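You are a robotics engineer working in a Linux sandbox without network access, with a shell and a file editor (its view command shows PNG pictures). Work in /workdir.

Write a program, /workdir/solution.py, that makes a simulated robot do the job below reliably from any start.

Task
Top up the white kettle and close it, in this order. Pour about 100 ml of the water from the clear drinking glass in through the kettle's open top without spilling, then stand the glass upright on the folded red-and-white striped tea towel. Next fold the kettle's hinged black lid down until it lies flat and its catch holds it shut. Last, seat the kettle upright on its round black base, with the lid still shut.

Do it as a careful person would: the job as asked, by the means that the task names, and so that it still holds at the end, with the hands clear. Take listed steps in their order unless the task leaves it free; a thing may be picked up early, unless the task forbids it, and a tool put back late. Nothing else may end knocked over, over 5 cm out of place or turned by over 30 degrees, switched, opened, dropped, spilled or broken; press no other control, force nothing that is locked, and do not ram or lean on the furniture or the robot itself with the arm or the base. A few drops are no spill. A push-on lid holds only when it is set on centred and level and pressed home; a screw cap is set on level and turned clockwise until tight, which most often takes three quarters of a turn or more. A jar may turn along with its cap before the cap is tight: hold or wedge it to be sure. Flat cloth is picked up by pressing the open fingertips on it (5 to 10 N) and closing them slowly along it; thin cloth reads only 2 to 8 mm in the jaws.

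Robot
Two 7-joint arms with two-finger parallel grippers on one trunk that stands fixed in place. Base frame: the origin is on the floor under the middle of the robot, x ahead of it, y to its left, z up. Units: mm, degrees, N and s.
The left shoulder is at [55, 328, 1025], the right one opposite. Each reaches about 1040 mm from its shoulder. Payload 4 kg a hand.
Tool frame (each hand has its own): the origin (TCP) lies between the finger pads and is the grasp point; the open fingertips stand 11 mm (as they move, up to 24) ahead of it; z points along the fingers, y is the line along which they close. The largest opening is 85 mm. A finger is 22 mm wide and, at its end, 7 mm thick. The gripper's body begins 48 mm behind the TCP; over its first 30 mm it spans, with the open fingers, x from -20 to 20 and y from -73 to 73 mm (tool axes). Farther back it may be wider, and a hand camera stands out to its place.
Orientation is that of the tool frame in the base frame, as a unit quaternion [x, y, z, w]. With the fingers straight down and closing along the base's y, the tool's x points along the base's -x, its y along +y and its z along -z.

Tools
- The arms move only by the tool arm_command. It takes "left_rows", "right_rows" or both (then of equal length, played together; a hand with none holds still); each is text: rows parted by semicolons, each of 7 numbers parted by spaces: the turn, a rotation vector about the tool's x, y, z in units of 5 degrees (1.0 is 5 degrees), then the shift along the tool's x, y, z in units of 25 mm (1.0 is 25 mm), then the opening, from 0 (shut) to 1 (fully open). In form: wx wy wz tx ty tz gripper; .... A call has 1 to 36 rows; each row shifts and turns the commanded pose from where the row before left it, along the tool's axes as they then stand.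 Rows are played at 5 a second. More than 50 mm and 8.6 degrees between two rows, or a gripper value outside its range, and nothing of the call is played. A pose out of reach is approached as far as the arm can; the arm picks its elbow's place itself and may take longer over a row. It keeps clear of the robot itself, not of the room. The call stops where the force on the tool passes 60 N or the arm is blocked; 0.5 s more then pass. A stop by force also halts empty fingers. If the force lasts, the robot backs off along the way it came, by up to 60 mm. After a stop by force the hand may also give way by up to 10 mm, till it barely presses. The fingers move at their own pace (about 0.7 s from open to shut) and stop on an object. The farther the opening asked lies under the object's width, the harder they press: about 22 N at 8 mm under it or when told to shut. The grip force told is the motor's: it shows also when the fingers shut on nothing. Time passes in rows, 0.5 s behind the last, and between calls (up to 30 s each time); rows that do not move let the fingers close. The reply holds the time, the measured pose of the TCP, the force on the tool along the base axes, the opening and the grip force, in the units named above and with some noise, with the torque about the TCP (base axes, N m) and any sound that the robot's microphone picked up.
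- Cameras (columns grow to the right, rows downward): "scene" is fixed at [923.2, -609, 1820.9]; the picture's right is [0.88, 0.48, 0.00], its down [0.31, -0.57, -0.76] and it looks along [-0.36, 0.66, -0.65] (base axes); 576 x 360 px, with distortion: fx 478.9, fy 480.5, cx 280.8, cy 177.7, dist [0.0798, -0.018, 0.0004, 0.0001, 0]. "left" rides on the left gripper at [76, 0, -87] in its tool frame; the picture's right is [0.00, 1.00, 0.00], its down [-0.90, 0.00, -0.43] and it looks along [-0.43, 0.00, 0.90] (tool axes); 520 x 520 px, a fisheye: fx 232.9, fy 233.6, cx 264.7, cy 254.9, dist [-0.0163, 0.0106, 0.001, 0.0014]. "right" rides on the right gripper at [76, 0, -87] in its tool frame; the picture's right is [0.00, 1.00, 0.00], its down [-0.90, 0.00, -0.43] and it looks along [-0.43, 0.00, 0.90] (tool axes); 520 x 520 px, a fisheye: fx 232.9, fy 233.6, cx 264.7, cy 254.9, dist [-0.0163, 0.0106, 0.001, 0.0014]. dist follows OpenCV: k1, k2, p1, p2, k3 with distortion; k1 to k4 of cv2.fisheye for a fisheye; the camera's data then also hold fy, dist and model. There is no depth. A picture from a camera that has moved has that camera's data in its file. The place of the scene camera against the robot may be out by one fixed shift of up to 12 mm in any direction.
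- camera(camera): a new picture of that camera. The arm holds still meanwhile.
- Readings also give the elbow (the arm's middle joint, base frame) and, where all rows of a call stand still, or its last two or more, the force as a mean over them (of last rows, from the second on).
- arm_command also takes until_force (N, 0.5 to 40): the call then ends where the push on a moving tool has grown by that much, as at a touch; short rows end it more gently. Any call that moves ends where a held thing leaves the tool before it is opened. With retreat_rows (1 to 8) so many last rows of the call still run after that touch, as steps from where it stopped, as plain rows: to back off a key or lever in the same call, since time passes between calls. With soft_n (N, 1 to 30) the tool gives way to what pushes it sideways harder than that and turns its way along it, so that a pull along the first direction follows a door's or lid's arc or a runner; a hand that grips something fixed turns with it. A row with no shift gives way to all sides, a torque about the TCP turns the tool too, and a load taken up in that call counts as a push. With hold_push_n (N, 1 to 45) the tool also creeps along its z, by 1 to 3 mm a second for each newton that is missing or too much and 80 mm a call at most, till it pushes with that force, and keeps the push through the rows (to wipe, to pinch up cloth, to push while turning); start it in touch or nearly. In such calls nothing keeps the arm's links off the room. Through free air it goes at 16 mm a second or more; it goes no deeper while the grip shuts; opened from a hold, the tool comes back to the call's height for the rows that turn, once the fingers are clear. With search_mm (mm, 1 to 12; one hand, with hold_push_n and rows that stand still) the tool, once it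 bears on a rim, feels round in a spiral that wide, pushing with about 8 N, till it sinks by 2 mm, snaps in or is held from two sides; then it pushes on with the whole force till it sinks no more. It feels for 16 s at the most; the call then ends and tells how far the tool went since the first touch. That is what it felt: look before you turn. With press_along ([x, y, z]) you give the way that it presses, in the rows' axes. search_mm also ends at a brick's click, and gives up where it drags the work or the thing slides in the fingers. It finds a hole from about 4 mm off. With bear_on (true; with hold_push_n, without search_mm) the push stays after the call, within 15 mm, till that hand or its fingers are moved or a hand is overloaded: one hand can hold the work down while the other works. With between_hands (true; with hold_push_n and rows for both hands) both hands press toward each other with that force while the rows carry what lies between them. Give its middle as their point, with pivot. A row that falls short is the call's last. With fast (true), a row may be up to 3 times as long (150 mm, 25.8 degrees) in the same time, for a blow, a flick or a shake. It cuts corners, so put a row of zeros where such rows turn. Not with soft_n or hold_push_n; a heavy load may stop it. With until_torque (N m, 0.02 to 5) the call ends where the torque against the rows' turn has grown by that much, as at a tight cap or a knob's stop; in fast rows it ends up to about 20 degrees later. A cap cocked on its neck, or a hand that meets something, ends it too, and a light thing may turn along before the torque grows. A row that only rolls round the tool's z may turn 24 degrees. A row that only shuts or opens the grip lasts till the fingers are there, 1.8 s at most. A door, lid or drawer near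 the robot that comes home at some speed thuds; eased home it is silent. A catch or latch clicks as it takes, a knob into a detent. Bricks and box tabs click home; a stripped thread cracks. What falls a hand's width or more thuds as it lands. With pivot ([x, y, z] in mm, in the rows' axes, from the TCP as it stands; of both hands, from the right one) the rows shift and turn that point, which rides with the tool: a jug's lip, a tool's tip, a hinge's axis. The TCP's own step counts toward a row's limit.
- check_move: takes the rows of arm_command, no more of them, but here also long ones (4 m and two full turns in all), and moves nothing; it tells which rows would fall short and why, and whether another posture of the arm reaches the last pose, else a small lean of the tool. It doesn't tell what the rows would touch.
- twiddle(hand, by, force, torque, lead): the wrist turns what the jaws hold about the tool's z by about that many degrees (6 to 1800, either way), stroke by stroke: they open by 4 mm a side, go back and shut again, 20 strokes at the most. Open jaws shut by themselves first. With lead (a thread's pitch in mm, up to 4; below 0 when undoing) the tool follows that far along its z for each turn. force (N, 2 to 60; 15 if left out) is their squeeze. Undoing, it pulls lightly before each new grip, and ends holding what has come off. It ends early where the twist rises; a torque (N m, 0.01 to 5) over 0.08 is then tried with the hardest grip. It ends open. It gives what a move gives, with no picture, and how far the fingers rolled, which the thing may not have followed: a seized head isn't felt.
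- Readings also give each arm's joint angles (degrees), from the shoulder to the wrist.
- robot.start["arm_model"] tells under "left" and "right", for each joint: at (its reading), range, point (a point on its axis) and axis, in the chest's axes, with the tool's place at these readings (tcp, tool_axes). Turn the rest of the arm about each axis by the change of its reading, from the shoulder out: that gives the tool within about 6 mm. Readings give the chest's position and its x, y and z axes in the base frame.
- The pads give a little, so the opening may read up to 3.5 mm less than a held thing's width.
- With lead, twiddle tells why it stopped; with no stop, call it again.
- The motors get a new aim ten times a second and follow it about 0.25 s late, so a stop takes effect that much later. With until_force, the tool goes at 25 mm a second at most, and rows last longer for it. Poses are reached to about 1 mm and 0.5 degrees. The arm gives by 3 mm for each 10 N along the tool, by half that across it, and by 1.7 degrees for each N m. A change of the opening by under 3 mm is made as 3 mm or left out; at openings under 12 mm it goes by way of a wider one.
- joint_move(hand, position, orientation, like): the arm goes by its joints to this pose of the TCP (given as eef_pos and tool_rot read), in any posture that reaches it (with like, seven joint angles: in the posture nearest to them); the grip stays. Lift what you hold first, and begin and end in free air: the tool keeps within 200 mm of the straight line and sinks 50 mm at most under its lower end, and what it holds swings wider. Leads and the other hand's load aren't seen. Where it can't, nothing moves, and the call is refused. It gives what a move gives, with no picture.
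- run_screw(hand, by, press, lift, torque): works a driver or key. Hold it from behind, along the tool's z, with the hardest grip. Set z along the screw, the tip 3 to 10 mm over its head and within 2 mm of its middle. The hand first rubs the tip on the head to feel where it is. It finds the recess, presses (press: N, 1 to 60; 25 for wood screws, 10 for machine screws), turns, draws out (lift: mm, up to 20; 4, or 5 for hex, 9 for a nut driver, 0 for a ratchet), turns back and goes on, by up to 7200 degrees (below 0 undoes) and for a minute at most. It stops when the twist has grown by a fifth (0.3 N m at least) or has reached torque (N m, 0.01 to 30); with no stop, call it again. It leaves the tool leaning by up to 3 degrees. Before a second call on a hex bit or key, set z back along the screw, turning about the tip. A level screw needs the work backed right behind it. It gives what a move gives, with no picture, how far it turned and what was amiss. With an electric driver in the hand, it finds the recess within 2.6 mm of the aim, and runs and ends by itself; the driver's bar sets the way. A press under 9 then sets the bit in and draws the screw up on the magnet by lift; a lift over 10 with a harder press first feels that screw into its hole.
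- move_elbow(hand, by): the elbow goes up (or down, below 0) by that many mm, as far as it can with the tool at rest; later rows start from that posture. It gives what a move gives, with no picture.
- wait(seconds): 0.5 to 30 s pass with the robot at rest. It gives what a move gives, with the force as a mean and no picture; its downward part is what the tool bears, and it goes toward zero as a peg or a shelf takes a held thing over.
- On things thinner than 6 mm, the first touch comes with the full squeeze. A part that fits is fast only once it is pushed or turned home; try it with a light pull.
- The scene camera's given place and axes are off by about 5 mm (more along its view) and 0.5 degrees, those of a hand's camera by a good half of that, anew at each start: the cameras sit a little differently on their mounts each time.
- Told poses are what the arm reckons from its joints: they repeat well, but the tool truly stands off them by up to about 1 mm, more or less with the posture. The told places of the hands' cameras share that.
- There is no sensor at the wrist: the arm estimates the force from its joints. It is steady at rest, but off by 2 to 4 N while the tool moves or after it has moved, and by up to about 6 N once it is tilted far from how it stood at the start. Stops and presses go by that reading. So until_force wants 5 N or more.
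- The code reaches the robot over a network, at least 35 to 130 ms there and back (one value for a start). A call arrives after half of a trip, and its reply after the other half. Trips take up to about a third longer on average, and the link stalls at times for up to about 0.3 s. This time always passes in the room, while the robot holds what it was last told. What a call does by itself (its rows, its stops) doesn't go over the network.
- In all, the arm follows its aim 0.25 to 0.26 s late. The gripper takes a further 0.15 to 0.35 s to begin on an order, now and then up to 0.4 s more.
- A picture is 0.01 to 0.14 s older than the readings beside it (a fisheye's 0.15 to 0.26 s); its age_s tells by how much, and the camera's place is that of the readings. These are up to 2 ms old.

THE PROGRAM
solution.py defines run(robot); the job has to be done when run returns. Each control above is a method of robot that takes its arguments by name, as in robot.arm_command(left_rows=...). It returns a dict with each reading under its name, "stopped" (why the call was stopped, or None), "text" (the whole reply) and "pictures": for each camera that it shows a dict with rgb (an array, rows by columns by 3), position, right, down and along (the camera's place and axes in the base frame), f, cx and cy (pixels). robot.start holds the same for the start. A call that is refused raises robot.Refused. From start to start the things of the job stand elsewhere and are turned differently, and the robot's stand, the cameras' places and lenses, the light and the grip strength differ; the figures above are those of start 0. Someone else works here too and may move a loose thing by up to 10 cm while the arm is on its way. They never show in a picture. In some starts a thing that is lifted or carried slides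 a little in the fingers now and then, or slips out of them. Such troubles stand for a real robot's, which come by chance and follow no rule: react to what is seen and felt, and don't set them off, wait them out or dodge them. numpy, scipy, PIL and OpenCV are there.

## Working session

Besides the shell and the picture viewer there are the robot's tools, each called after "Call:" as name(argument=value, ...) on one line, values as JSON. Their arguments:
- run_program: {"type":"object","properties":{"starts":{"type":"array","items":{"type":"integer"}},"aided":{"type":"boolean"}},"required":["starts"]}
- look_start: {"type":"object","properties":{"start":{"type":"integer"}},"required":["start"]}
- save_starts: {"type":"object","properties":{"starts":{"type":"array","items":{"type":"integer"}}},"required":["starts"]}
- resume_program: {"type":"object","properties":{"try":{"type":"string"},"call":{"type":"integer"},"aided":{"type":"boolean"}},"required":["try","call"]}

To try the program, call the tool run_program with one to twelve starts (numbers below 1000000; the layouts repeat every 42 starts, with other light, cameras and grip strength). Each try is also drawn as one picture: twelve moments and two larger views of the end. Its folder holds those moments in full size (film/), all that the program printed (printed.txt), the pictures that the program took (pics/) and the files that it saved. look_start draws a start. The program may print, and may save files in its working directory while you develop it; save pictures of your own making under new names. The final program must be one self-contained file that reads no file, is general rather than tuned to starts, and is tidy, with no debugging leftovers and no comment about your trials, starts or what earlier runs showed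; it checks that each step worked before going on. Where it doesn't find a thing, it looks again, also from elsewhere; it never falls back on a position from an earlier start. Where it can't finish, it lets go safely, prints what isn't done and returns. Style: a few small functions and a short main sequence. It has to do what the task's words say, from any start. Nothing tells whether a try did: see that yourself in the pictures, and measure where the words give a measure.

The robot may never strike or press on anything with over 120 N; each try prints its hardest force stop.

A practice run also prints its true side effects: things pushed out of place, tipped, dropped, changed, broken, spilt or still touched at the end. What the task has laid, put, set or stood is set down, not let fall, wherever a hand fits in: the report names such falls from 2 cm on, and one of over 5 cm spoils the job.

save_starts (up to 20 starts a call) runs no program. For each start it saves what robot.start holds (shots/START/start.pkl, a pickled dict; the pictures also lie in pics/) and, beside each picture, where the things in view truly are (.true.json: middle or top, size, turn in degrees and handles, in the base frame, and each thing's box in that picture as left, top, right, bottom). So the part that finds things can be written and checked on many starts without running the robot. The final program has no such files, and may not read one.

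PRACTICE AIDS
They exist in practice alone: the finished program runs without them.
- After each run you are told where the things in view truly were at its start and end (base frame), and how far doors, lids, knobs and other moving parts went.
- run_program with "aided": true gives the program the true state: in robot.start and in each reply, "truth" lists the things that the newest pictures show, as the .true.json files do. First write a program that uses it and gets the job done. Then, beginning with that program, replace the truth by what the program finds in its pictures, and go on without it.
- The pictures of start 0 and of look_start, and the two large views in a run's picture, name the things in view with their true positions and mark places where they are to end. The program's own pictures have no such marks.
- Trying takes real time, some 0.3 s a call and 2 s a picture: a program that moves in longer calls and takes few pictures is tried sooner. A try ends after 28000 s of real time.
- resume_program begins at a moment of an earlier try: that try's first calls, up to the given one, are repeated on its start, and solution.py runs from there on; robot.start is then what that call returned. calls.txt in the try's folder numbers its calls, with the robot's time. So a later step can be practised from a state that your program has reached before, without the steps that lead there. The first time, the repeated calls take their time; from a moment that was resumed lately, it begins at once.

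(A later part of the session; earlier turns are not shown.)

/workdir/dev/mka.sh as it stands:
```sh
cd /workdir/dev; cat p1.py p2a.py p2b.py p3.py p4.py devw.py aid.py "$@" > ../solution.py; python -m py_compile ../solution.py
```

```bash
cd /workdir; cat dev/p4.py dev/devw.py dev/aid.py; cat dev/tr.py dev/sl.py dev/t10.py dev/util.py; ls runs shots; nproc; free -g
```

```text
# ---------------------------------------------------------------- the steps

def survey(robot):
    """Choose the arm, raise it over the worktop and find the walls and the things."""
    middle = worktop_middle(Picture(robot.start["pictures"]["scene"]))
    arm, idle = sorted((Arm(robot, hand) for hand in ("left", "right")),
                       key=lambda arm: np.linalg.norm(arm.shoulder - middle))
    raised, views, pictures = arm.pose, overview(arm, middle), []
    raised[:3, 3] = arm.shoulder + 300 * heading(bearing(raised[:3, 3] - arm.shoulder)) + 255 * UP
    arm.go([raised])
    arm.unwind(views[0])
    for view in views:
        arm.go([view])
        pictures.append(arm.look())
    plane = middle + grid(*[np.arange(-600, 600, 2.5)] * 2, [0])[:, :, 0]
    arm.camera_error = camera_error(pictures, plane)
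    pictures = [Picture(picture.data, arm.camera_error) for picture in pictures]
    idle_tool, idle_joints = idle.chain(idle.joints)
    idle_arm = line([*idle_joints[1:], idle_tool[:3, 3]], 25)[:, None] + 5.5 * STAR
    world = World(find_walls(plane, bare_worktop(pictures, plane), arm.shoulder), idle_arm.reshape(-1, 3))
    find_things(arm, world, pictures, plane)
    return arm, world


def travel(arm, world, plan, lean):
    """Go to the plan's first pose, if a way is clear and the joints can follow the whole plan."""
    way = Room(arm, world, (), arm.load, arm.width).route((arm.pose, arm.lean), (plan[0], lean))
    if way is None or arm.postures(way + [(step, lean) for step in plan[1:]]) is None:
        print(' noway' if way is None else ' cannot', end='')
        return False
    arm.take(arm.postures(way))
    return True


def stretch(arm, world):
    """Hold the empty hand straight out, high over the worktop, where the wrist can unwind."""
    yaw = bearing(world["kettle"][:3, 3] + world["towel"][:3, 3] - 2 * arm.shoulder)
    straight = tool(arm.shoulder + 660 * heading(yaw) + 365 * UP, yaw, 5)
    if travel(arm, world, [straight], 0):
        arm.unwind(straight)


def approach(arm, world, name, planner, touching=True, held=None):
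    """Go to the start of the best plan and look at the thing from there; plan anew if something has moved."""
    for _ in range(5):
        plans, room = planner(), Room(arm, world, (name,) * touching, held or arm.load, arm.width)
        for key, lean in ranked(room, plans, arm.pose)[:12]:
            if travel(arm, world, plans[key], lean):
                break
        else:
            raise Unfinished(f"there is no clear way to the {name}")
        if room.score(plans[key])[0] < 20 or 'kettle' in (held or arm.load or ()): print(' [%s %s l%d m%.0f]' % (name, key, lean, room.score(plans[key])[0]), end='')
        if locate(arm, world, name) < 12:
            return key, planner()[key]
    raise Unfinished(f"the {name} does not stay in its place")


def inspect(arm, world, name):
    approach(arm, world, name, lambda: view_plans(world[name]), touching=False)


def arrange_kettle(arm, world, score):
    """Slide and turn the kettle, stroke by stroke, if that makes room for the steps to come."""
    goal = best_place(arm, world, score)
    if goal is not world["kettle"]: print(' arrange', np.round(apart(world["kettle"], goal)), end='')
    for _ in range(7):
        if np.all(np.less(apart(world["kettle"], goal), (15, 7))):
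            return
        arm.grip(PINCH_OPENING)
        _, plan = approach(arm, world, "kettle", lambda: pinch_plans(world, strokes(world["kettle"], goal)[1]))
        arm.follow(plan[:2], 15, until_force=15)
        if apart(arm.pose, plan[1])[0] < 5 and 3 < arm.grip(0) < 28:
            arm.follow(plan[2:-1], 10, 4)
        arm.grip(PINCH_OPENING)
        arm.go([pose(60 * UP) @ arm.pose])
        locate(arm, world, "kettle")


def take_glass(arm, world):
    pitch = max(GLASS_GRIPS, key=lambda pitch: glass_score(arm, world, pitch))
    arrange_kettle(arm, world, lambda world: pour_score(arm, world, pitch))
    arm.grip(OPEN)
    stretch(arm, world)
    inspect(arm, world, "glass")
    for _ in range(3):
        _, plan = approach(arm, world, "glass", lambda: take_plans(world, glass_grip(pitch)))
        arm.go(plan[:2], 12)
        arm.load = ("glass", glass_grip(pitch))
        arm.grip(0)
        if arm.holds():
            arm.follow(plan[2:], 6)
            if arm.holds():
                arm.look()
                return
        arm.load = None
        arm.grip(OPEN)
        arm.go(plan[:1], 15)
    raise Unfinished("the glass cannot be held")


def pour(arm, world):
    (yaw, side), plan = approach(arm, world, "kettle", lambda: pour_plans(world, arm.load[1]), False)
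    last_tilt = 68
    tilts = [pouring(world, arm.load[1], yaw, side, tilt) for tilt in np.r_[0:30:6, 30:last_tilt:1.2, last_tilt]]
    arm.go(tilts[:1], 20)
    arm.follow(tilts[1:6], 20)
    arm.look()
    arm.follow(tilts[6:], 20)
    arm.robot.wait(seconds=2)
    arm.look()
    arm.follow(tilts[:5:-4] + [tilts[5]], 20)
    arm.look()
    arm.follow(tilts[4::-1], 20)
    arm.look()
    arm.go(plan[:1], 20)


def set_down(arm, expected):
    """Lower the tool until it bears at the expected height, or again and again above it."""
    for _ in range(3):
        arm.follow([pose(-8 * UP) @ expected], 3, until_force=8)
        if arm.pose[2, 3] < expected[2, 3] + 3:
            return
    print(' down %.1f' % (arm.pose[2, 3] - expected[2, 3]), end='')


def stand_glass(arm, world):
    _, plan = approach(arm, world, "towel", lambda: stand_plans(world, arm.load[1]))
    arm.go(plan[:2], 15)
    set_down(arm, plan[2])
    world["glass"], arm.load = arm.pose @ arm.load[1], None
    arm.grip(OPEN)
    arm.go(plan[3:], 12)
    locate(arm, world, "glass")


def best_side(arm, world):
    """Make the kettle ready for shutting and lifting, and tell from which side to hook its handle."""
    seats = {side: seat_score(arm, world, side) for side in (1, -1)}

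    def carry_score(world, side):
        return min(hook_score(arm, world, side), ENOUGH + seats[side] - max(seats.values()))

    print(' seats', np.round(list(seats.values())), end='')
    arrange_kettle(arm, world, lambda world: min(lid_score(arm, world), max(carry_score(world, side) for side in seats)))
    return max(seats, key=lambda side: carry_score(world, side))


def shut_lid(arm, world):
    stretch(arm, world)
    best_side(arm, world)
    arm.grip(0)
    for _ in range(3):
        _, plan = approach(arm, world, "kettle", lambda: lid_plans(world))
        arm.heard_click = False
        arm.follow(plan[:-1], 12)
        set_down(arm, plan[-1])
        arm.go([pose(60 * UP) @ arm.pose])
        if arm.heard_click:
            world.lid_angle = 0
            return
    raise Unfinished("the lid does not stay shut")


def seat_kettle(arm, world):
    arm.grip(OPEN)
    inspect(arm, world, "base")
    side = best_side(arm, world)
    arm.grip(OPEN)
    stretch(arm, world)
    inspect(arm, world, "kettle")
    load = ("kettle", kettle_grip(side))
    _, plan = approach(arm, world, "kettle", lambda: {side: hook_plan(world, side)}, held=load)
    arm.go(plan[:2], 12)
    arm.go(plan[2:3], 5)
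    arm.grip(64.3)
    arm.load = load
    arm.go(plan[3:], 6)
    locate(arm, world, "kettle")
    _, plan = approach(arm, world, "base", lambda: seat_plans(world, arm.load[1]))
    arm.go(plan[:1], 15)
    locate(arm, world, "kettle")
    arm.load = None
    arm.go([pose(-2 * UP) @ plan[1]], 4)
    locate(arm, world, "kettle")
    arm.grip(OPEN)
    low = pose(-12 * UP) @ arm.pose
    arm.go([low, low @ pose(-65 * UP)], 10)
    locate(arm, world, "kettle")


def run(robot):
    arm, world = survey(robot)
    take_glass(arm, world)
    pour(arm, world)
    stand_glass(arm, world)
    shut_lid(arm, world)
    seat_kettle(arm, world)
# dev helpers: true world of a saved start
def true_poses(T):
    W={}
    if 'kettle' in T:
        k=T['kettle']; c=np.array(k['centre'][:2]+[0.])-33*heading(k['yaw']); c[2]=k['foot_top_z'][0] if k['tilt']==0 else k['centre'][2]-98
        W['kettle']=pose(c,k['yaw']*UP)
    for a,b in (('glass','drinking glass'),('towel','folded tea towel'),('base','kettle base'),('bottle','bottle of washing-up liquid'),('tin','empty condensed milk tin')):
        if b in T:
            t=T[b]; c=t.get('centre') or t['top']; W[a]=pose(list(c[:2])+[c[2]-46 if a=='glass' else WORKTOP],t['yaw']*UP*(a=='towel'))
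    return W
def idle_points(arm):
    tool_pose,points=arm.chain(arm.joints)
    spine=line([*points[1:],tool_pose[:3,3]],25)
    return (spine[:,None]+5.5*STAR).reshape(-1,3)

# ---- dev harness: truth in place of perception, and logging
import pickle,sys,traceback
np.set_printoptions(precision=1,suppress=True,linewidth=200)
LOG=[]; TRACE=[]; TRUTH={}; META={}
class Proxy:
    def __init__(s,robot): s._r=robot; s.start=robot.start; s.Refused=robot.Refused; s.n=0; s.last=robot.start; s.note(robot.start)
    def note(s,r):
        for t in r.get('truth',[]): TRUTH.setdefault(t['name'],{}).update(t)
    def __getattr__(s,name):
        def call(**k):
            r=getattr(s._r,name)(**k); s.n+=1
            if name=='camera':
                s.note(r); st=[f.name for f in traceback.extract_stack()]; st=st[st.index('_run') if '_run' in st else 0:]
                LOG.append(dict(where=[x for x in st if x in globals() and x not in('run','look')],n=s.n,cam=k['camera'],pic=r['pictures'][k['camera']],truth=r.get('truth'),all=copy.deepcopy(TRUTH),last={a:b for a,b in s.last.items() if a not in('pictures','truth')}))
            elif name!='check_move':
                s.last=r; TRACE.append((s.n,name,{a:b for a,b in r.items() if a not in('pictures','truth')}))
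                if 'heard' in r['text']: print(' [%d'%s.n,[l for l in r['text'].split('\n') if 'heard' in l][0][7:40]+']',end='')
            return r
        return call
def find_things(arm,world,pictures,plane):
    arm.robot.camera(camera='scene')
    world.update(true_poses(TRUTH)); n,d=world.walls
    if len(d)==2:
        b,s=(0,1) if np.cross(n[0],n[1])[2]>0 else (1,0); corner=np.linalg.solve(n[:,:2],d)
        for nm,(a,c) in (('bottle',(98,566)),('tin',(76,467))): world[nm]=pose(np.r_[corner,WORKTOP]-a*n[b]-c*n[s])
    META.update(hand=arm.hand,walls=world.walls,err=arm.camera_error,idle=world.idle_arm,world=dict(world),middle=plane.mean((0,1)))
    print('walls',len(world.walls[1]),end='')
def locate(arm,world,name):
    arm.look(); LOG[-1]['name']=name; LOG[-1]['load']=arm.load; arm.robot.camera(camera='scene'); LOG[-1]['name']=name; LOG[-1]['load']=arm.load
    old=world[name]; new=true_poses(TRUTH); world.update(new)
    d=np.linalg.norm((old-world[name])[:2,3])
    if d>6 and not(arm.load and arm.load[0]==name) and 'seat_kettle' not in LOG[-1]['where'][-2:]: print(' MOVED',name,(world[name]-old)[:2,3],end='')
    if arm.load and arm.load[0]=='glass':
        slide=(arm.pose@arm.load[1])[2,3]-world['glass'][2,3]
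        if slide>5: print(' SLID %.0f'%slide,end=''); arm.load=('glass',arm.load[1]@pose(-slide*UP)); d=max(d,slide)
    return d
_real=run
def run(robot):
    try: _real(Proxy(robot))
    except Exception as e: print(' FAILED',repr(e)[:130],[f.name for f in traceback.extract_tb(sys.exc_info()[2])][2:5],end='')
    if 'kettle base' in TRUTH:
        W=true_poses(TRUTH); print(' END',(W['kettle']-W['base'])[:2,3],'z',TRUTH['kettle']['centre'][2]-1025,'tilt',TRUTH['kettle']['tilt'])
    META['trace']=TRACE; META['start']={k:v for k,v in robot.start.items()}
    pickle.dump((META,LOG),open('log.pkl','wb'))
import sys,pickle,numpy as np
np.set_printoptions(precision=0,suppress=True,linewidth=200)
M,L=pickle.load(open(f'/workdir/runs/{sys.argv[1]}/log.pkl','rb')); h=M['hand']; a,b=int(sys.argv[2]),int(sys.argv[3])
for n,name,r in M['trace']:
    if a<=n<=b: print(n,name[:7],'%.0fs'%r['time'],np.array(r[h+'_eef_pos']),'F',np.array(r[h+'_ft_force']),'w%.1f'%r[h+'_gripper_width'],'el',np.array(r[h+'_elbow']),(r['stopped'] or '')[26:70],np.array(r[h+'_joint angles']) if len(sys.argv)>4 else '')
import sys,pickle,glob,cv2,numpy as np
from util import grid
# sl.py RUNGLOB cam indices ncol scale
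run,cam,idx,n,sc=sys.argv[1],sys.argv[2],sys.argv[3],int(sys.argv[4]),float(sys.argv[5])
ims=[]
for d in sorted(glob.glob(f'/workdir/runs/{run}')):
    M,L=pickle.load(open(d+'/log.pkl','rb'))
    L=[l for l in L if (l['cam']=='scene')==(cam=='scene')]
    sel=list(enumerate(L))
    sel=eval('sel['+idx+']') if idx[0] in '0123456789:-' else [s for s in sel if eval(idx,{'w':s[1]['where'],'name':s[1].get('name'),'i':s[0]})]
    for i,l in sel:
        im=cv2.resize(l['pic']['rgb'][:,:,::-1],None,fx=sc,fy=sc,interpolation=cv2.INTER_CUBIC if sc>1 else cv2.INTER_AREA).copy()
        cv2.putText(im,'%s %d %s %s'%(d.split('start')[-1],i,l['where'][0],l.get('name','')),(2,14),0,0.45,(0,255,255),1); ims.append(im)
cv2.imwrite('/workdir/dev/v.png',grid(ims,n))
import sys,pickle
for f in('p1','p2a','p2b','p3','devw'): exec(open(f+'.py').read())
np.set_printoptions(precision=0,suppress=True,linewidth=200)
class R: pass
def from_log(d):
    M,L=pickle.load(open(f'/workdir/runs/{d}/log.pkl','rb')); r=R(); r.start=M['start']
    w=World(M['walls'],M['idle']); w.update(M['world']); return Arm(r,M['hand']),w,M,L
if __name__=='__main__':
  import time
  for d in sys.argv[1:]:
    arm,w,M,L=from_log(d); t=time.time(); turn=wanted_turn(arm,w); print(d,turn,'%.1f s'%(time.time()-t))
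    if turn: print(ranked(Room(arm,w,('kettle',),opening=38),pinch_plans(w,stroke_of(turn)))[:4],list(pinch_plans(w,10)))
import pickle,json,numpy as np,cv2
def load(i): return pickle.load(open(f'/workdir/shots/{i}/start.pkl','rb'))
def truth(i):
    T={}
    for c in ['left','right','scene']:
        for t in json.load(open(f'/workdir/shots/{i}/pics/000_{c}.true.json'))['things']:
            T.setdefault(t['name'],{}).update(t)
    return T
def project(p,P):
    P=np.asarray(P,float)-p['position']
    x,y,z=P@np.array(p['right']),P@np.array(p['down']),P@np.array(p['along'])
    k=p['dist']
    if p['model']=='fisheye':
        r=np.hypot(x,y)+1e-9; t=np.arctan2(r,z); t2=t*t
        s=t*(1+t2*(k[0]+t2*(k[1]+t2*(k[2]+t2*k[3]))))/r
        u,v=x*s,y*s
    else:
        x,y=x/z,y/z; r2=x*x+y*y; s=1+r2*(k[0]+r2*(k[1]+r2*k[4]))
        u=x*s+2*k[2]*x*y+k[3]*(r2+2*x*x); v=y*s+k[2]*(r2+2*y*y)+2*k[3]*x*y
    return np.stack([p['cx']+p['f']*u,p['cy']+p['fy']*v],-1)
def rect(p,xs,ys,z=910):
    X,Y=np.meshgrid(xs,ys,indexing='ij')
    uv=project(p,np.stack([X,Y,np.full_like(X,z,dtype=float)],-1)).astype(np.float32)
    return cv2.remap(p['rgb'],uv[...,0],uv[...,1],cv2.INTER_LINEAR)
def loadpic(f):
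    f=f.replace('.png','').replace('.json','')
    p=json.load(open(f+'.json')); p['rgb']=cv2.imread(f+'.png')[:,:,::-1].copy()
    for k in('position','right','down','along','dist'): p[k]=np.array(p[k],float)
    return p
def save(f,rgb): cv2.imwrite(f,np.ascontiguousarray(rgb[:,:,::-1]))
def grid(ims,n):
    ims=list(ims)
    while len(ims)%n: ims.append(np.zeros_like(ims[0]))
    return np.vstack([np.hstack(ims[r:r+n]) for r in range(0,len(ims),n)])
runs:
004_start0
005_start3
006_start30
007_start33
008_start33
009_start33
010_start16
011_start0
012_start3
013_start3
014_start32
014_start34
015_start10
015_start17
015_start2
015_start22
015_start29
015_start8
016_start17
016_start8
017_start0
017_start3
018_start0
018_start10
018_start19
018_start2
019_start0
019_start19
019_start2
020_start0
020_start1
020_start2
020_start3
020_start4
020_start5
020_start6
020_start7
020_start8
020_start9

shots:
0
1
10
11
12
13
14
15
16
17
18
19
2
20
21
22
23
24
25
26
27
28
29
3
30
31
32
33
34
35
36
37
38
39
4
40
41
42
43
44
45
46
47
48
49
5
50
51
52
53
54
55
56
57
58
59
6
7
8
9
2
               total        used        free      shared  buff/cache   available
Mem:               3           0           3           0           0           3
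Swap:              0           0           0
```

```bash
cd /workdir; sh dev/mka.sh
```

```text
(no output)
```

Call:
run_program(starts=[7,12,15,18], aided=true)

```text
start 7: the program ran to its end; ended at 71 s after 48 calls; force stops 0; side effects: cream glass is still touched; picture: runs/021_start7/film.png
truly, at the start (base frame, mm): drinking glass middle [649.0, -24.0, 956.0], turned -72.0 degrees; kettle middle [843.0, 109.0, 1008.0], turned -102.0 degrees; folded tea towel middle [571.0, 227.0, 918.0], turned -1.0 degrees; kettle lid middle [839.0, 88.0, 1166.0], turned to 81.8 degrees (shut 0.0, open 82.0); kettle base top [915.0, 357.0, 927.0], turned 89.0 degrees
truly, at the end (base frame, mm): drinking glass middle [781.0, 242.0, 1195.0], turned -72.0 degrees; kettle middle [843.0, 109.0, 1008.0], turned -102.0 degrees; folded tea towel middle [571.0, 227.0, 918.0], turned -1.0 degrees; kettle lid middle [839.0, 88.0, 1166.0], turned to 81.8 degrees (shut 0.0, open 82.0); kettle base top [915.0, 357.0, 927.0], turned 89.0 degrees; kettle switch middle [744.0, 106.0, 932.0], turned to 0.0 degrees (shut 0.0, open 14.0); kettle base cord middle [971.0, 196.0, 966.0]; kettle base middle [915.0, 357.0, 921.0], turned 179.0 degrees; washing-up liquid cap middle [1008.0, -19.0, 1091.0], turned -90.0 degrees; empty condensed milk tin middle [1030.0, 80.0, 951.0], turned -180.0 degrees; bottle of washing-up liquid middle [1008.0, -19.0, 1002.0], turned -90.0 degrees; top kitchen unit drawer middle [725.0, 249.0, 787.0], slid to 0.0 (shut 0.0, open 475.0)
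truly, parts that move: kettle lid turns from 0 (shut) to 82 (open) degrees: 81.8 at the start, 81.8 to 81.8 on the way, 81.8 at the end; kettle switch turns from 0 (shut) to 14 (open) degrees: 0 at the start, 0 to 0 on the way, 0 at the end; top kitchen unit drawer slides from 0 (shut) to 475 (open) mm: 0 at the start, 0 to 0 on the way, 0 at the end; second kitchen unit drawer slides from 0 (shut) to 475 (open) mm: 0 at the start, 0 to 0 on the way, 0 at the end
walls 2 cannot FAILED ValueError('The truth value of an array with more than one element is ambiguous. Use a.any() or a.all()') ['pour', 'approach'] END [ -65.1 -215.7] z -17.0 tilt 0

start 12: the program ran to its end; ended at 66 s after 42 calls; force stops 0; side effects: cream glass is still touched; picture: runs/021_start12/film.png
truly, at the start (base frame, mm): drinking glass middle [574.0, 56.0, 956.0], turned 51.0 degrees; kettle middle [821.0, 60.0, 1008.0], turned 92.0 degrees; folded tea towel middle [557.0, 337.0, 918.0], turned -164.0 degrees; kettle lid middle [819.0, 82.0, 1166.0], turned to 81.8 degrees (shut 0.0, open 82.0); kettle base top [910.0, 306.0, 927.0], turned -82.0 degrees
truly, at the end (base frame, mm): drinking glass middle [574.0, 55.0, 1005.0], turned 51.0 degrees; kettle middle [821.0, 60.0, 1008.0], turned 92.0 degrees; folded tea towel middle [557.0, 337.0, 918.0], turned -164.0 degrees; kettle lid middle [819.0, 82.0, 1166.0], turned to 81.8 degrees (shut 0.0, open 82.0); kettle base top [910.0, 306.0, 927.0], turned -82.0 degrees; top kitchen unit drawer middle [725.0, 199.0, 787.0], slid to 0.0 (shut 0.0, open 475.0); kettle switch middle [916.0, 88.0, 932.0], turned to 0.0 degrees (shut 0.0, open 14.0); second kitchen unit drawer middle [725.0, 199.0, 642.0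], slid to 0.0 (shut 0.0, open 475.0); kettle base middle [910.0, 306.0, 921.0], turned 8.0 degrees
truly, parts that move: kettle lid turns from 0 (shut) to 82 (open) degrees: 81.8 at the start, 81.8 to 81.8 on the way, 81.8 at the end; top kitchen unit drawer slides from 0 (shut) to 475 (open) mm: 0 at the start, 0 to 0 on the way, 0 at the end; second kitchen unit drawer slides from 0 (shut) to 475 (open) mm: 0 at the start, 0 to 0 on the way, 0 at the end; kettle switch turns from 0 (shut) to 14 (open) degrees: 0 at the start, 0 to 0 on the way, 0 at the end
walls 2 cannot cannot cannot cannot FAILED Unfinished('there is no clear way to the kettle') ['pour', 'approach'] END [ -87.8 -279. ] z -17.0 tilt 0

start 15: the program ran to its end; ended at 80 s after 50 calls; force stops 0; side effects: cream glass is still touched; picture: runs/021_start15/film.png
truly, at the start (base frame, mm): drinking glass middle [432.0, 472.0, 956.0], turned -49.0 degrees; kettle middle [620.0, 570.0, 1008.0], turned -45.0 degrees; folded tea towel middle [300.0, 601.0, 918.0], turned 142.0 degrees; kettle lid middle [636.0, 555.0, 1166.0], turned to 81.8 degrees (shut 0.0, open 82.0); kettle base top [392.0, 832.0, 927.0], turned 132.0 degrees; kettle switch middle [569.0, 484.0, 932.0], turned to 0.0 degrees (shut 0.0, open 14.0); top kitchen unit drawer middle [408.0, 618.0, 787.0], slid to 0.0 (shut 0.0, open 475.0)
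truly, at the end (base frame, mm): drinking glass middle [479.0, 563.0, 1195.0], turned -80.0 degrees; kettle middle [620.0, 570.0, 1008.0], turned -45.0 degrees; folded tea towel middle [300.0, 601.0, 918.0], turned 142.0 degrees; kettle lid middle [636.0, 555.0, 1166.0], turned to 81.8 degrees (shut 0.0, open 82.0); kettle base top [392.0, 832.0, 927.0], turned 132.0 degrees; kettle switch middle [569.0, 484.0, 932.0], turned to 0.0 degrees (shut 0.0, open 14.0); kettle base cord middle [573.0, 772.0, 971.0]; washing-up liquid cap middle [797.0, 629.0, 1091.0], turned -45.0 degrees; kettle base plug middle [705.0, 833.0, 1080.0], turned -45.0 degrees; bottle of washing-up liquid middle [797.0, 629.0, 1002.0], turned -45.0 degrees; kettle base middle [392.0, 832.0, 921.0], turned -138.0 degrees; empty condensed milk tin middle [742.0, 714.0, 951.0], turned -135.0 degrees; top kitchen unit drawer middle [408.0, 618.0, 787.0], slid to 0.0 (shut 0.0, open 475.0)
truly, parts that move: kettle lid turns from 0 (shut) to 82 (open) degrees: 81.8 at the start, 81.8 to 81.8 on the way, 81.8 at the end; kettle switch turns from 0 (shut) to 14 (open) degrees: 0 at the start, 0 to 0 on the way, 0 at the end; top kitchen unit drawer slides from 0 (shut) to 475 (open) mm: 0 at the start, 0 to 0 on the way, 0 at the end; second kitchen unit drawer slides from 0 (shut) to 475 (open) mm: 0 at the start, 0 to 0 on the way, 0 at the end
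walls 2 FAILED ValueError('The truth value of an array with more than one element is ambiguous. Use a.any() or a.all()') ['pour', 'approach'] END [ 204.7 -238.7] z -17.0 tilt 0

start 18: the program ran to its end; ended at 80 s after 48 calls; force stops 0; side effects: cream glass is still touched; picture: runs/021_start18/film.png
truly, at the start (base frame, mm): drinking glass middle [518.0, -46.0, 956.0], turned 11.0 degrees; kettle middle [768.0, -11.0, 1008.0], turned -140.0 degrees; folded tea towel middle [693.0, 315.0, 918.0], turned -62.0 degrees; kettle lid middle [752.0, -26.0, 1166.0], turned to 81.8 degrees (shut 0.0, open 82.0); kettle base top [928.0, 339.0, 927.0], turned -180.0 degrees
truly, at the end (base frame, mm): drinking glass middle [786.0, 132.0, 1194.0], turned -38.0 degrees; kettle middle [768.0, -11.0, 1008.0], turned -140.0 degrees; folded tea towel middle [693.0, 315.0, 918.0], turned -62.0 degrees; kettle lid middle [752.0, -26.0, 1166.0], turned to 81.8 degrees (shut 0.0, open 82.0); kettle base top [928.0, 339.0, 927.0], turned -180.0 degrees; kettle switch middle [687.0, 47.0, 932.0], turned to 0.0 degrees (shut 0.0, open 14.0); kettle base plug middle [1088.0, 140.0, 1080.0], turned -90.0 degrees; washing-up liquid cap middle [1008.0, -69.0, 1091.0], turned -90.0 degrees; empty condensed milk tin middle [1030.0, 30.0, 951.0], turned -180.0 degrees; bottle of washing-up liquid middle [1008.0, -69.0, 1002.0], turned -90.0 degrees; kettle base middle [928.0, 339.0, 921.0], turned -90.0 degrees; kettle base cord middle [1052.0, 198.0, 942.0]; top kitchen unit drawer middle [725.0, 199.0, 787.0], slid to 0.0 (shut 0.0, open 475.0)
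truly, parts that move: kettle lid turns from 0 (shut) to 82 (open) degrees: 81.8 at the start, 81.8 to 81.8 on the way, 81.8 at the end; kettle switch turns from 0 (shut) to 14 (open) degrees: 0 at the start, 0 to 0 on the way, 0 at the end; top kitchen unit drawer slides from 0 (shut) to 475 (open) mm: 0 at the start, 0 to 0 on the way, 0 at the end; second kitchen unit drawer slides from 0 (shut) to 475 (open) mm: 0 at the start, 0 to 0 on the way, 0 at the end
walls 2 FAILED ValueError('The truth value of an array with more than one element is ambiguous. Use a.any() or a.all()') ['pour', 'approach'] END [-134.7 -328.8] z -17.0 tilt 0
```

```bash
cd /workdir/dev; sed -i "s/'kettle' in (held or arm.load or ())/(held or arm.load or [''])[0]=='kettle'/" p4.py; python tr.py 021_start12 0 60 j; python tr.py 021_start7 20 60 j
```

```text
1 arm_com 3s [ 355.  336. 1280.] F [ 2. -1.  1.] w85.2 el [  78.  292. 1444.]  [-137.   -5. -125.   60.   -4.  117. -170.]
2 joint_m 6s [ 389.  316. 1300.] F [ 2. -2.  0.] w85.2 el [  52.  296. 1444.]  [ -96.   -4.  -87.   60.   -7.  108. -125.]
3 joint_m 9s [ 442.  290. 1314.] F [-0.  0. -0.] w85.2 el [  55.  340. 1446.]  [-63.   2. -67.  60.  -2.  98. -85.]
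4 joint_m 12s [ 502.  238. 1312.] F [ 0. -0.  0.] w85.2 el [  86.  343. 1445.]  [-15.   4. -26.  60.  -2.  88. -42.]
5 joint_m 15s [ 547.  148. 1310.] F [-0. -1.  0.] w85.2 el [ 109.  313. 1442.]  [25.  7.  5. 60. -1. 78.  0.]
6 arm_com 16s [ 547.  146. 1309.] F [ 0. -3.  0.] w85.2 el [ 109.  313. 1442.]  [25.  7.  5. 60. -1. 78.  0.]
7 wait 17s [ 547.  147. 1309.] F [ 0. -3.  0.] w85.2 el [ 109.  313. 1442.]  [25.  7.  5. 60. -1. 78.  0.]
9 arm_com 20s [ 520.   73. 1311.] F [ 0. -1. -0.] w85.2 el [ 117.  307. 1441.]  [27.  8. -2. 58. -0. 78. 41.]
10 wait 21s [ 520.   73. 1311.] F [ 0. -1.  0.] w85.2 el [ 117.  307. 1441.]  [27.  8. -2. 58. -0. 78. 41.]
12 arm_com 24s [ 574.  223. 1310.] F [ 1. -1. -0.] w85.2 el [ 116.  315. 1442.]  [ 20.   8.  11.  60.  -2.  78. -40.]
13 wait 26s [ 574.  223. 1310.] F [ 1. -0.  0.] w85.2 el [ 116.  315. 1442.]  [ 21.   8.  11.  60.  -2.  78. -40.]
16 arm_com 29s [ 574.  222. 1310.] F [ 1. -0.  0.] w85.2 el [ 116.  315. 1442.]  [ 21.   8.  11.  60.  -2.  78. -40.]
17 joint_m 30s [ 599.  214. 1326.] F [ 1. -1. -1.] w85.2 el [  95.  321. 1444.]  [ 23.   5.   9.  67.   4.  64. -37.]
18 joint_m 32s [ 623.  205. 1342.] F [-0. -2.  1.] w85.2 el [  80.  327. 1445.]  [ 24.   2.   8.  74.  11.  50. -35.]
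19 joint_m 33s [ 649.  197. 1357.] F [ 1. -3. -1.] w85.2 el [  73.  330. 1445.]  [ 24.   2.   8.  81.  16.  34. -32.]
20 joint_m 35s [ 673.  189. 1374.] F [-0. -3.  0.] w85.2 el [  77.  329. 1445.]  [ 24.   2.   8.  86.  20.  17. -28.]
21 joint_m 37s [ 698.  180. 1390.] F [ 1. -3. -1.] w85.2 el [  94.  326. 1444.]  [ 16.   4.   3.  90.  20.   0. -20.]
22 joint_m 39s [ 698.  180. 1390.] F [-0. -4.  0.] w85.2 el [  94.  326. 1444.]  [ 16.   4.   3.  90.  20.   0. -20.]
23 joint_m 44s [ 653.  163. 1331.] F [ 0. -2. -1.] w85.2 el [  65.  334. 1446.]  [ 31.   0.  13. 101.  93.   6. -94.]
24 joint_m 45s [ 607.  148. 1273.] F [-2. -3. -0.] w85.2 el [  44.  341. 1445.]  [  19.   -2.   -5.  109.   97.   12. -101.]
25 joint_m 46s [ 562.  131. 1216.] F [-2. -3. -1.] w85.2 el [  34.  346. 1444.]  [  22.   -4.  -10.  117.   94.   19. -102.]
26 joint_m 48s [ 516.  115. 1156.] F [-1. -3.  1.] w85.2 el [  36.  348. 1445.]  [  26.   -4.  -14.  124.   94.   26. -109.]
27 joint_m 49s [ 472.   98. 1099.] F [-1. -2.  1.] w85.2 el [  51.  342. 1445.]  [  30.   -2.  -20.  129.   91.   33. -114.]
28 joint_m 51s [ 426.   82. 1040.] F [ 0. -1.  0.] w85.2 el [  76.  318. 1445.]  [  52.    3.   -8.  134.   88.   40. -123.]
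29 wait 52s [ 426.   82. 1041.] F [ 0. -1.  1.] w85.2 el [  76.  318. 1445.]  [  52.    3.   -8.  134.   88.   40. -123.]
32 joint_m 55s [ 458.   69. 1002.] F [ 2. -3.  0.] w85.2 el [ 131.  210. 1422.]  [  62.   19.   -2.  137.  108.   55. -154.]
33 joint_m 56s [488.  56. 964.] F [-1. -2. -1.] w85.2 el [ 178.   99. 1356.]  [  64.   38.   -0.  134.  113.   72. -172.]
34 wait 58s [488.  56. 964.] F [-1. -2. -1.] w85.2 el [ 178.   99. 1357.]  [  64.   38.   -0.  134.  113.   72. -172.]
37 arm_com 59s [488.  56. 964.] F [-0. -2. -2.] w85.2 el [ 178.   97. 1354.]  [  64.   38.   -0.  134.  114.   72. -173.]
38 arm_com 61s [568.  56. 954.] F [ 0. -3.  0.] w85.2 el [ 227.  108. 1341.]  [  54.   41.    2.  126.  124.   67. -170.]
39 arm_com 62s [568.  56. 954.] F [ 0. -3.  1.] w74.4 el [ 227.  108. 1341.]  [  54.   41.    2.  126.  124.   67. -170.]
40 arm_com 65s [ 568.   56. 1003.] F [ 0. -2. -6.] w74.4 el [ 197.  145. 1377.]  [  55.   33.    3.  126.  121.   61. -162.]
41 wait 66s [ 568.   56. 1003.] F [ 0. -3. -6.] w74.4 el [ 197.  144. 1377.]  [  55.   33.    3.  126.  121.   61. -162.]
20 joint_m 34s [ 677.  234. 1363.] F [3. 2. 1.] w85.2 el [  79.  327. 1445.]  [ 26.   2.  14.  85.  18.  23. -33.]
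21 joint_m 36s [ 688.  210. 1376.] F [2. 0. 1.] w85.2 el [  81.  321. 1445.]  [ 37.   3.  26.  88.  14.  12. -22.]
22 joint_m 37s [ 699.  186. 1390.] F [2. 0. 2.] w85.2 el [  93.  324. 1444.]  [ 19.   4.   7.  90.  12.   0. -12.]
23 joint_m 38s [ 699.  186. 1390.] F [2. 1. 2.] w85.2 el [  93.  324. 1444.]  [ 19.   4.   7.  90.  12.   0. -12.]
24 joint_m 40s [ 663.  160. 1320.] F [2. 1. 3.] w85.2 el [  76.  329. 1445.]  [ 23.   2.   8. 100.  11.  -1. -10.]
25 joint_m 41s [ 627.  133. 1250.] F [4. 2. 0.] w85.2 el [  69.  332. 1445.]  [ 26.   1.   8. 109.   8.  -3.  -6.]
26 joint_m 42s [ 591.  104. 1179.] F [3. 1. 2.] w85.2 el [  74.  328. 1445.]  [ 33.   2.  10. 116.  -2.  -4.   4.]
27 joint_m 44s [ 555.   78. 1110.] F [1. 1. 2.] w85.2 el [  87.  317. 1445.]  [ 36.   4.   9. 122.  -6.  -6.   6.]
28 joint_m 45s [ 519.   51. 1039.] F [2. 0. 2.] w85.2 el [ 111.  293. 1441.]  [ 41.   8.  10. 127.  -1. -10.  -1.]
29 wait 46s [ 519.   51. 1040.] F [2. 0. 1.] w85.2 el [ 111.  293. 1441.]  [ 41.   8.  10. 127.  -1. -10.  -1.]
32 joint_m 48s [ 546.   35. 1002.] F [3. 2. 2.] w85.2 el [ 186.  245. 1417.]  [ 36.  21.   5. 133.  -1. -39.  -1.]
33 joint_m 50s [574.  19. 964.] F [2. 2. 1.] w85.2 el [ 278.  189. 1356.]  [ 34.  38.   3. 134.  -1. -67.  -2.]
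34 wait 52s [574.  19. 964.] F [2. 2. 1.] w85.2 el [ 277.  189. 1356.]  [ 34.  38.   3. 134.  -1. -67.  -2.]
37 arm_com 52s [574.  19. 964.] F [2. 2. 1.] w85.2 el [ 277.  188. 1356.]  [ 34.  38.   3. 134.  -2. -67.  -2.]
38 arm_com 54s [645. -19. 954.] F [2. 2. 2.] w85.2 el [ 300.  176. 1334.]  [ 34.  43.   3. 119.  -2. -57.  -2.]
39 arm_com 57s [645. -20. 954.] F [2. 3. 2.] w74.4 el [ 302.  176. 1333.]  [ 34.  43.   3. 119.  -1. -57.  -2.]
40 arm_com 60s [ 644.  -21. 1005.] F [ 2.  2. -2.] w74.4 el [ 265.  200. 1368.]  [ 34.  35.   3. 118.  -1. -48.  -1.]
41 wait 61s [ 644.  -21. 1005.] F [ 2.  2. -3.] w74.4 el [ 265.  200. 1369.]  [ 34.  35.   3. 118.  -1. -48.  -1.]
43 joint_m 63s [ 634.   42. 1037.] F [ 2.  0. -2.] w74.4 el [ 241.  252. 1396.]  [ 25.  28.   2. 124.   9. -47.  -5.]
44 joint_m 65s [ 625.  104. 1068.] F [ 2.  4. -2.] w74.4 el [ 208.  298. 1418.]  [ 14.  21.   1. 127.  23. -45. -12.]
45 joint_m 66s [ 615.  167. 1099.] F [ 2.  1. -2.] w74.4 el [ 167.  327. 1432.]  [  5.  15.   3. 128.  41. -44. -25.]
46 joint_m 68s [ 668.  193. 1130.] F [ 3.  2. -0.] w74.4 el [ 181.  337. 1428.]  [ -1.  17.   2. 116.  55. -40. -39.]
47 joint_m 69s [ 722.  219. 1161.] F [ 1.  1. -0.] w74.4 el [ 205.  342. 1420.]  [ -3.  20.   4. 104.  67. -38. -52.]
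48 joint_m 71s [ 776.  245. 1192.] F [ 1.  1. -4.] w74.4 el [ 236.  352. 1406.]  [ -6.  25.   4.  90.  81. -39. -69.]
```

View /workdir/runs/021_start12/film.png

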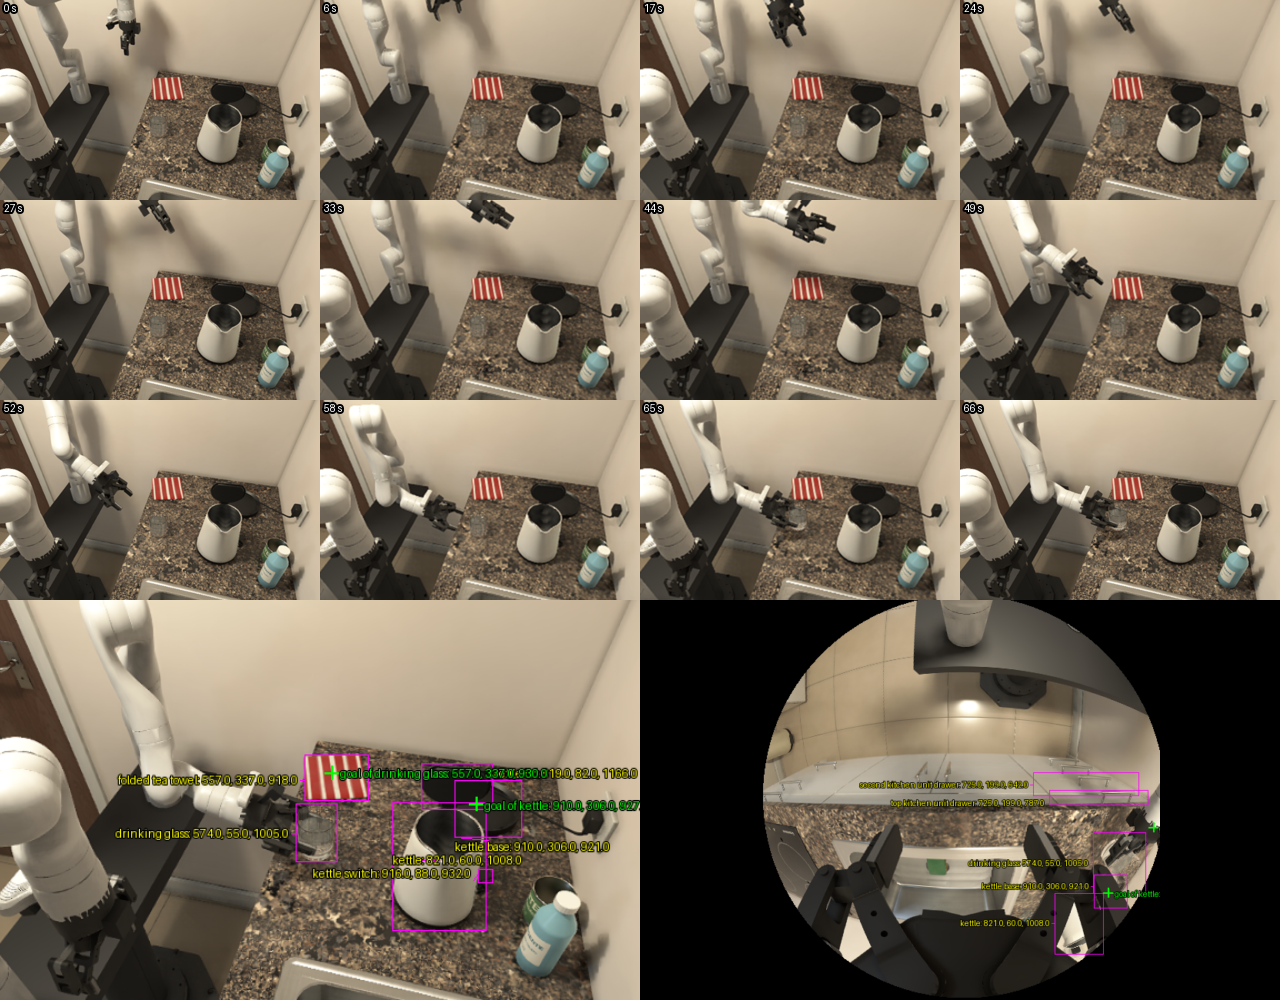

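```bash
cd /workdir/dev; cat t9.py; cat t13.py; cat tab.py | head -30
```

```text
import sys,time,pickle
for f in('p1','p2a','p2b','p3','devw'): exec(open(f+'.py').read())
from util import load,truth
np.set_printoptions(precision=0,suppress=True,linewidth=200)
class R: pass
def room_of(i):
    r=R(); r.start=load(i); T=truth(i)
    if 'kettle base' not in T: T['kettle base']={'top':[900,300,927],'yaw':0}
    W=true_poses(T); b=W['base'][:3,3]; th=45 if b[1]>600 else -45 if b[1]<0 else 0
    n=np.array([heading(th),heading(th+90)]); d=np.array([1108.,450.])
    if not th:
        d=np.array([1108.,495.]); 
        if b[1]>355 or W['towel'][1,3]>385: d[1]=545
        if b[0]>975 or i in (5,29): d[0]=1158
    arms=sorted((Arm(r,h) for h in('left','right')),key=lambda a:np.linalg.norm(a.shoulder-W["towel"][:3,3]))
    w=World((n,d),idle_points(arms[1])); w.update(W)
    for nm,(a,c) in (('bottle',(98,566)),('tin',(76,467))): w[nm]=pose(n[0]*(d[0]-a)+n[1]*(d[1]-c)+WORKTOP*UP)
    return arms[0],w
if __name__=='__main__':
  for i in map(int,sys.argv[1:]):
    arm,w=room_of(i); t=time.time()
    pitch=max(GLASS_GRIPS,key=lambda p:glass_score(arm,w,p)); gs=glass_score(arm,w,pitch)+pitch/3
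    def show(a,b): return np.array([apart(a,b)[0],turn_of(b@np.linalg.inv(a))[2]])
    g=best_place(arm,w,lambda w:pour_score(arm,w,pitch)); m1=show(w['kettle'],g); w=w.but(kettle=g); ps=pour_score(arm,w,pitch)
    w=w.but(glass=pose(17*UP)@w['towel'])
    seats={s:seat_score(arm,w,s) for s in(1,-1)}
    cs=lambda w,s:min(hook_score(arm,w,s),ENOUGH+seats[s]-max(seats.values()))
    g=best_place(arm,w,lambda w:min(lid_score(arm,w),max(cs(w,s) for s in seats))); m2=show(w['kettle'],g); w=w.but(kettle=g)
    s=max(seats,key=lambda s:cs(w,s))
    print(i,arm.hand[0],'p%d %.0f'%(pitch,gs),m1,'pour %.0f'%ps,m2,'lid %.0f'%lid_score(arm,w),'side',s,'hook %.0f'%hook_score(arm,w,s),'seats',np.array(list(seats.values())),'t%.0f'%(time.time()-t),flush=True)
from t9 import *
import t9
def grip_of(side,pitch): return np.linalg.inv(tool((125.5, 5 * side, 128), 90 * side, pitch, 50 * side))
for i in (0,1,6,8,14,21,25,31,34):
    arm,w=room_of(i); w=w.but(glass=pose(17*UP)@w['towel']); out=[]
    for side in (1,-1):
      for pitch in (0,10,20):
        g=grip_of(side,pitch); room=Room(arm,w,('base',),('kettle',g)); free=Room(arm,w,('base',),('kettle',g)); free.kettle_in_hand=None
        L=np.arange(-100,101,10); rows=[]
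        for yaw in range(-180,180,5):
            P=pose(w['base'][:3,3]+17*UP,yaw*UP)@np.linalg.inv(g); ps=np.array([pose(85*UP)@P,pose(40*UP)@P,P])
            m=free.margins(ps,L,1).min(0); el=arm.elbow_for(wrist_of(ps)[:,None],L[:,None]); tau=34.5-(room.strength(ps,el).min(0)-5)/10
            rows+=[(t,mm,yaw,l) for t,mm,l in zip(tau,m,L) if mm>-400]
        ok=[r for r in rows if r[1]>10]
        out.append('s%d p%d %.1f (m%.0f y%d l%d)'%(side,pitch,*min(ok)) if ok else '-')
    print(i,w['base'][:2,3],w['towel'][:2,3],' | '.join(out))
import json,pickle,numpy as np
for i in range(60):
    T={}
    for c in ['left','right','scene']:
        for t in json.load(open(f'shots/{i}/pics/000_{c}.true.json'))['things']: T[t['name']]=t
    s=pickle.load(open(f'shots/{i}/start.pkl','rb'))
    g=T.get('drinking glass');k=T.get('kettle');w=T.get('folded tea towel');b=T.get('kettle base');l=T.get('kettle lid')
    f=lambda t,k='centre':None if t is None else [int(x) for x in t[k]]
    print(i,'g',f(g),f(g,'size'),'k',f(k),k and k['yaw'],f(k,'size'),'tw',f(w),w and w['yaw'],'b',f(b,'top'),'lid',l and l['now'],'cam',s['pictures']['scene']['position'].round(), s['left_eef_pos'], set(T)-{'drinking glass','kettle','folded tea towel','kettle base','kettle lid'})
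```

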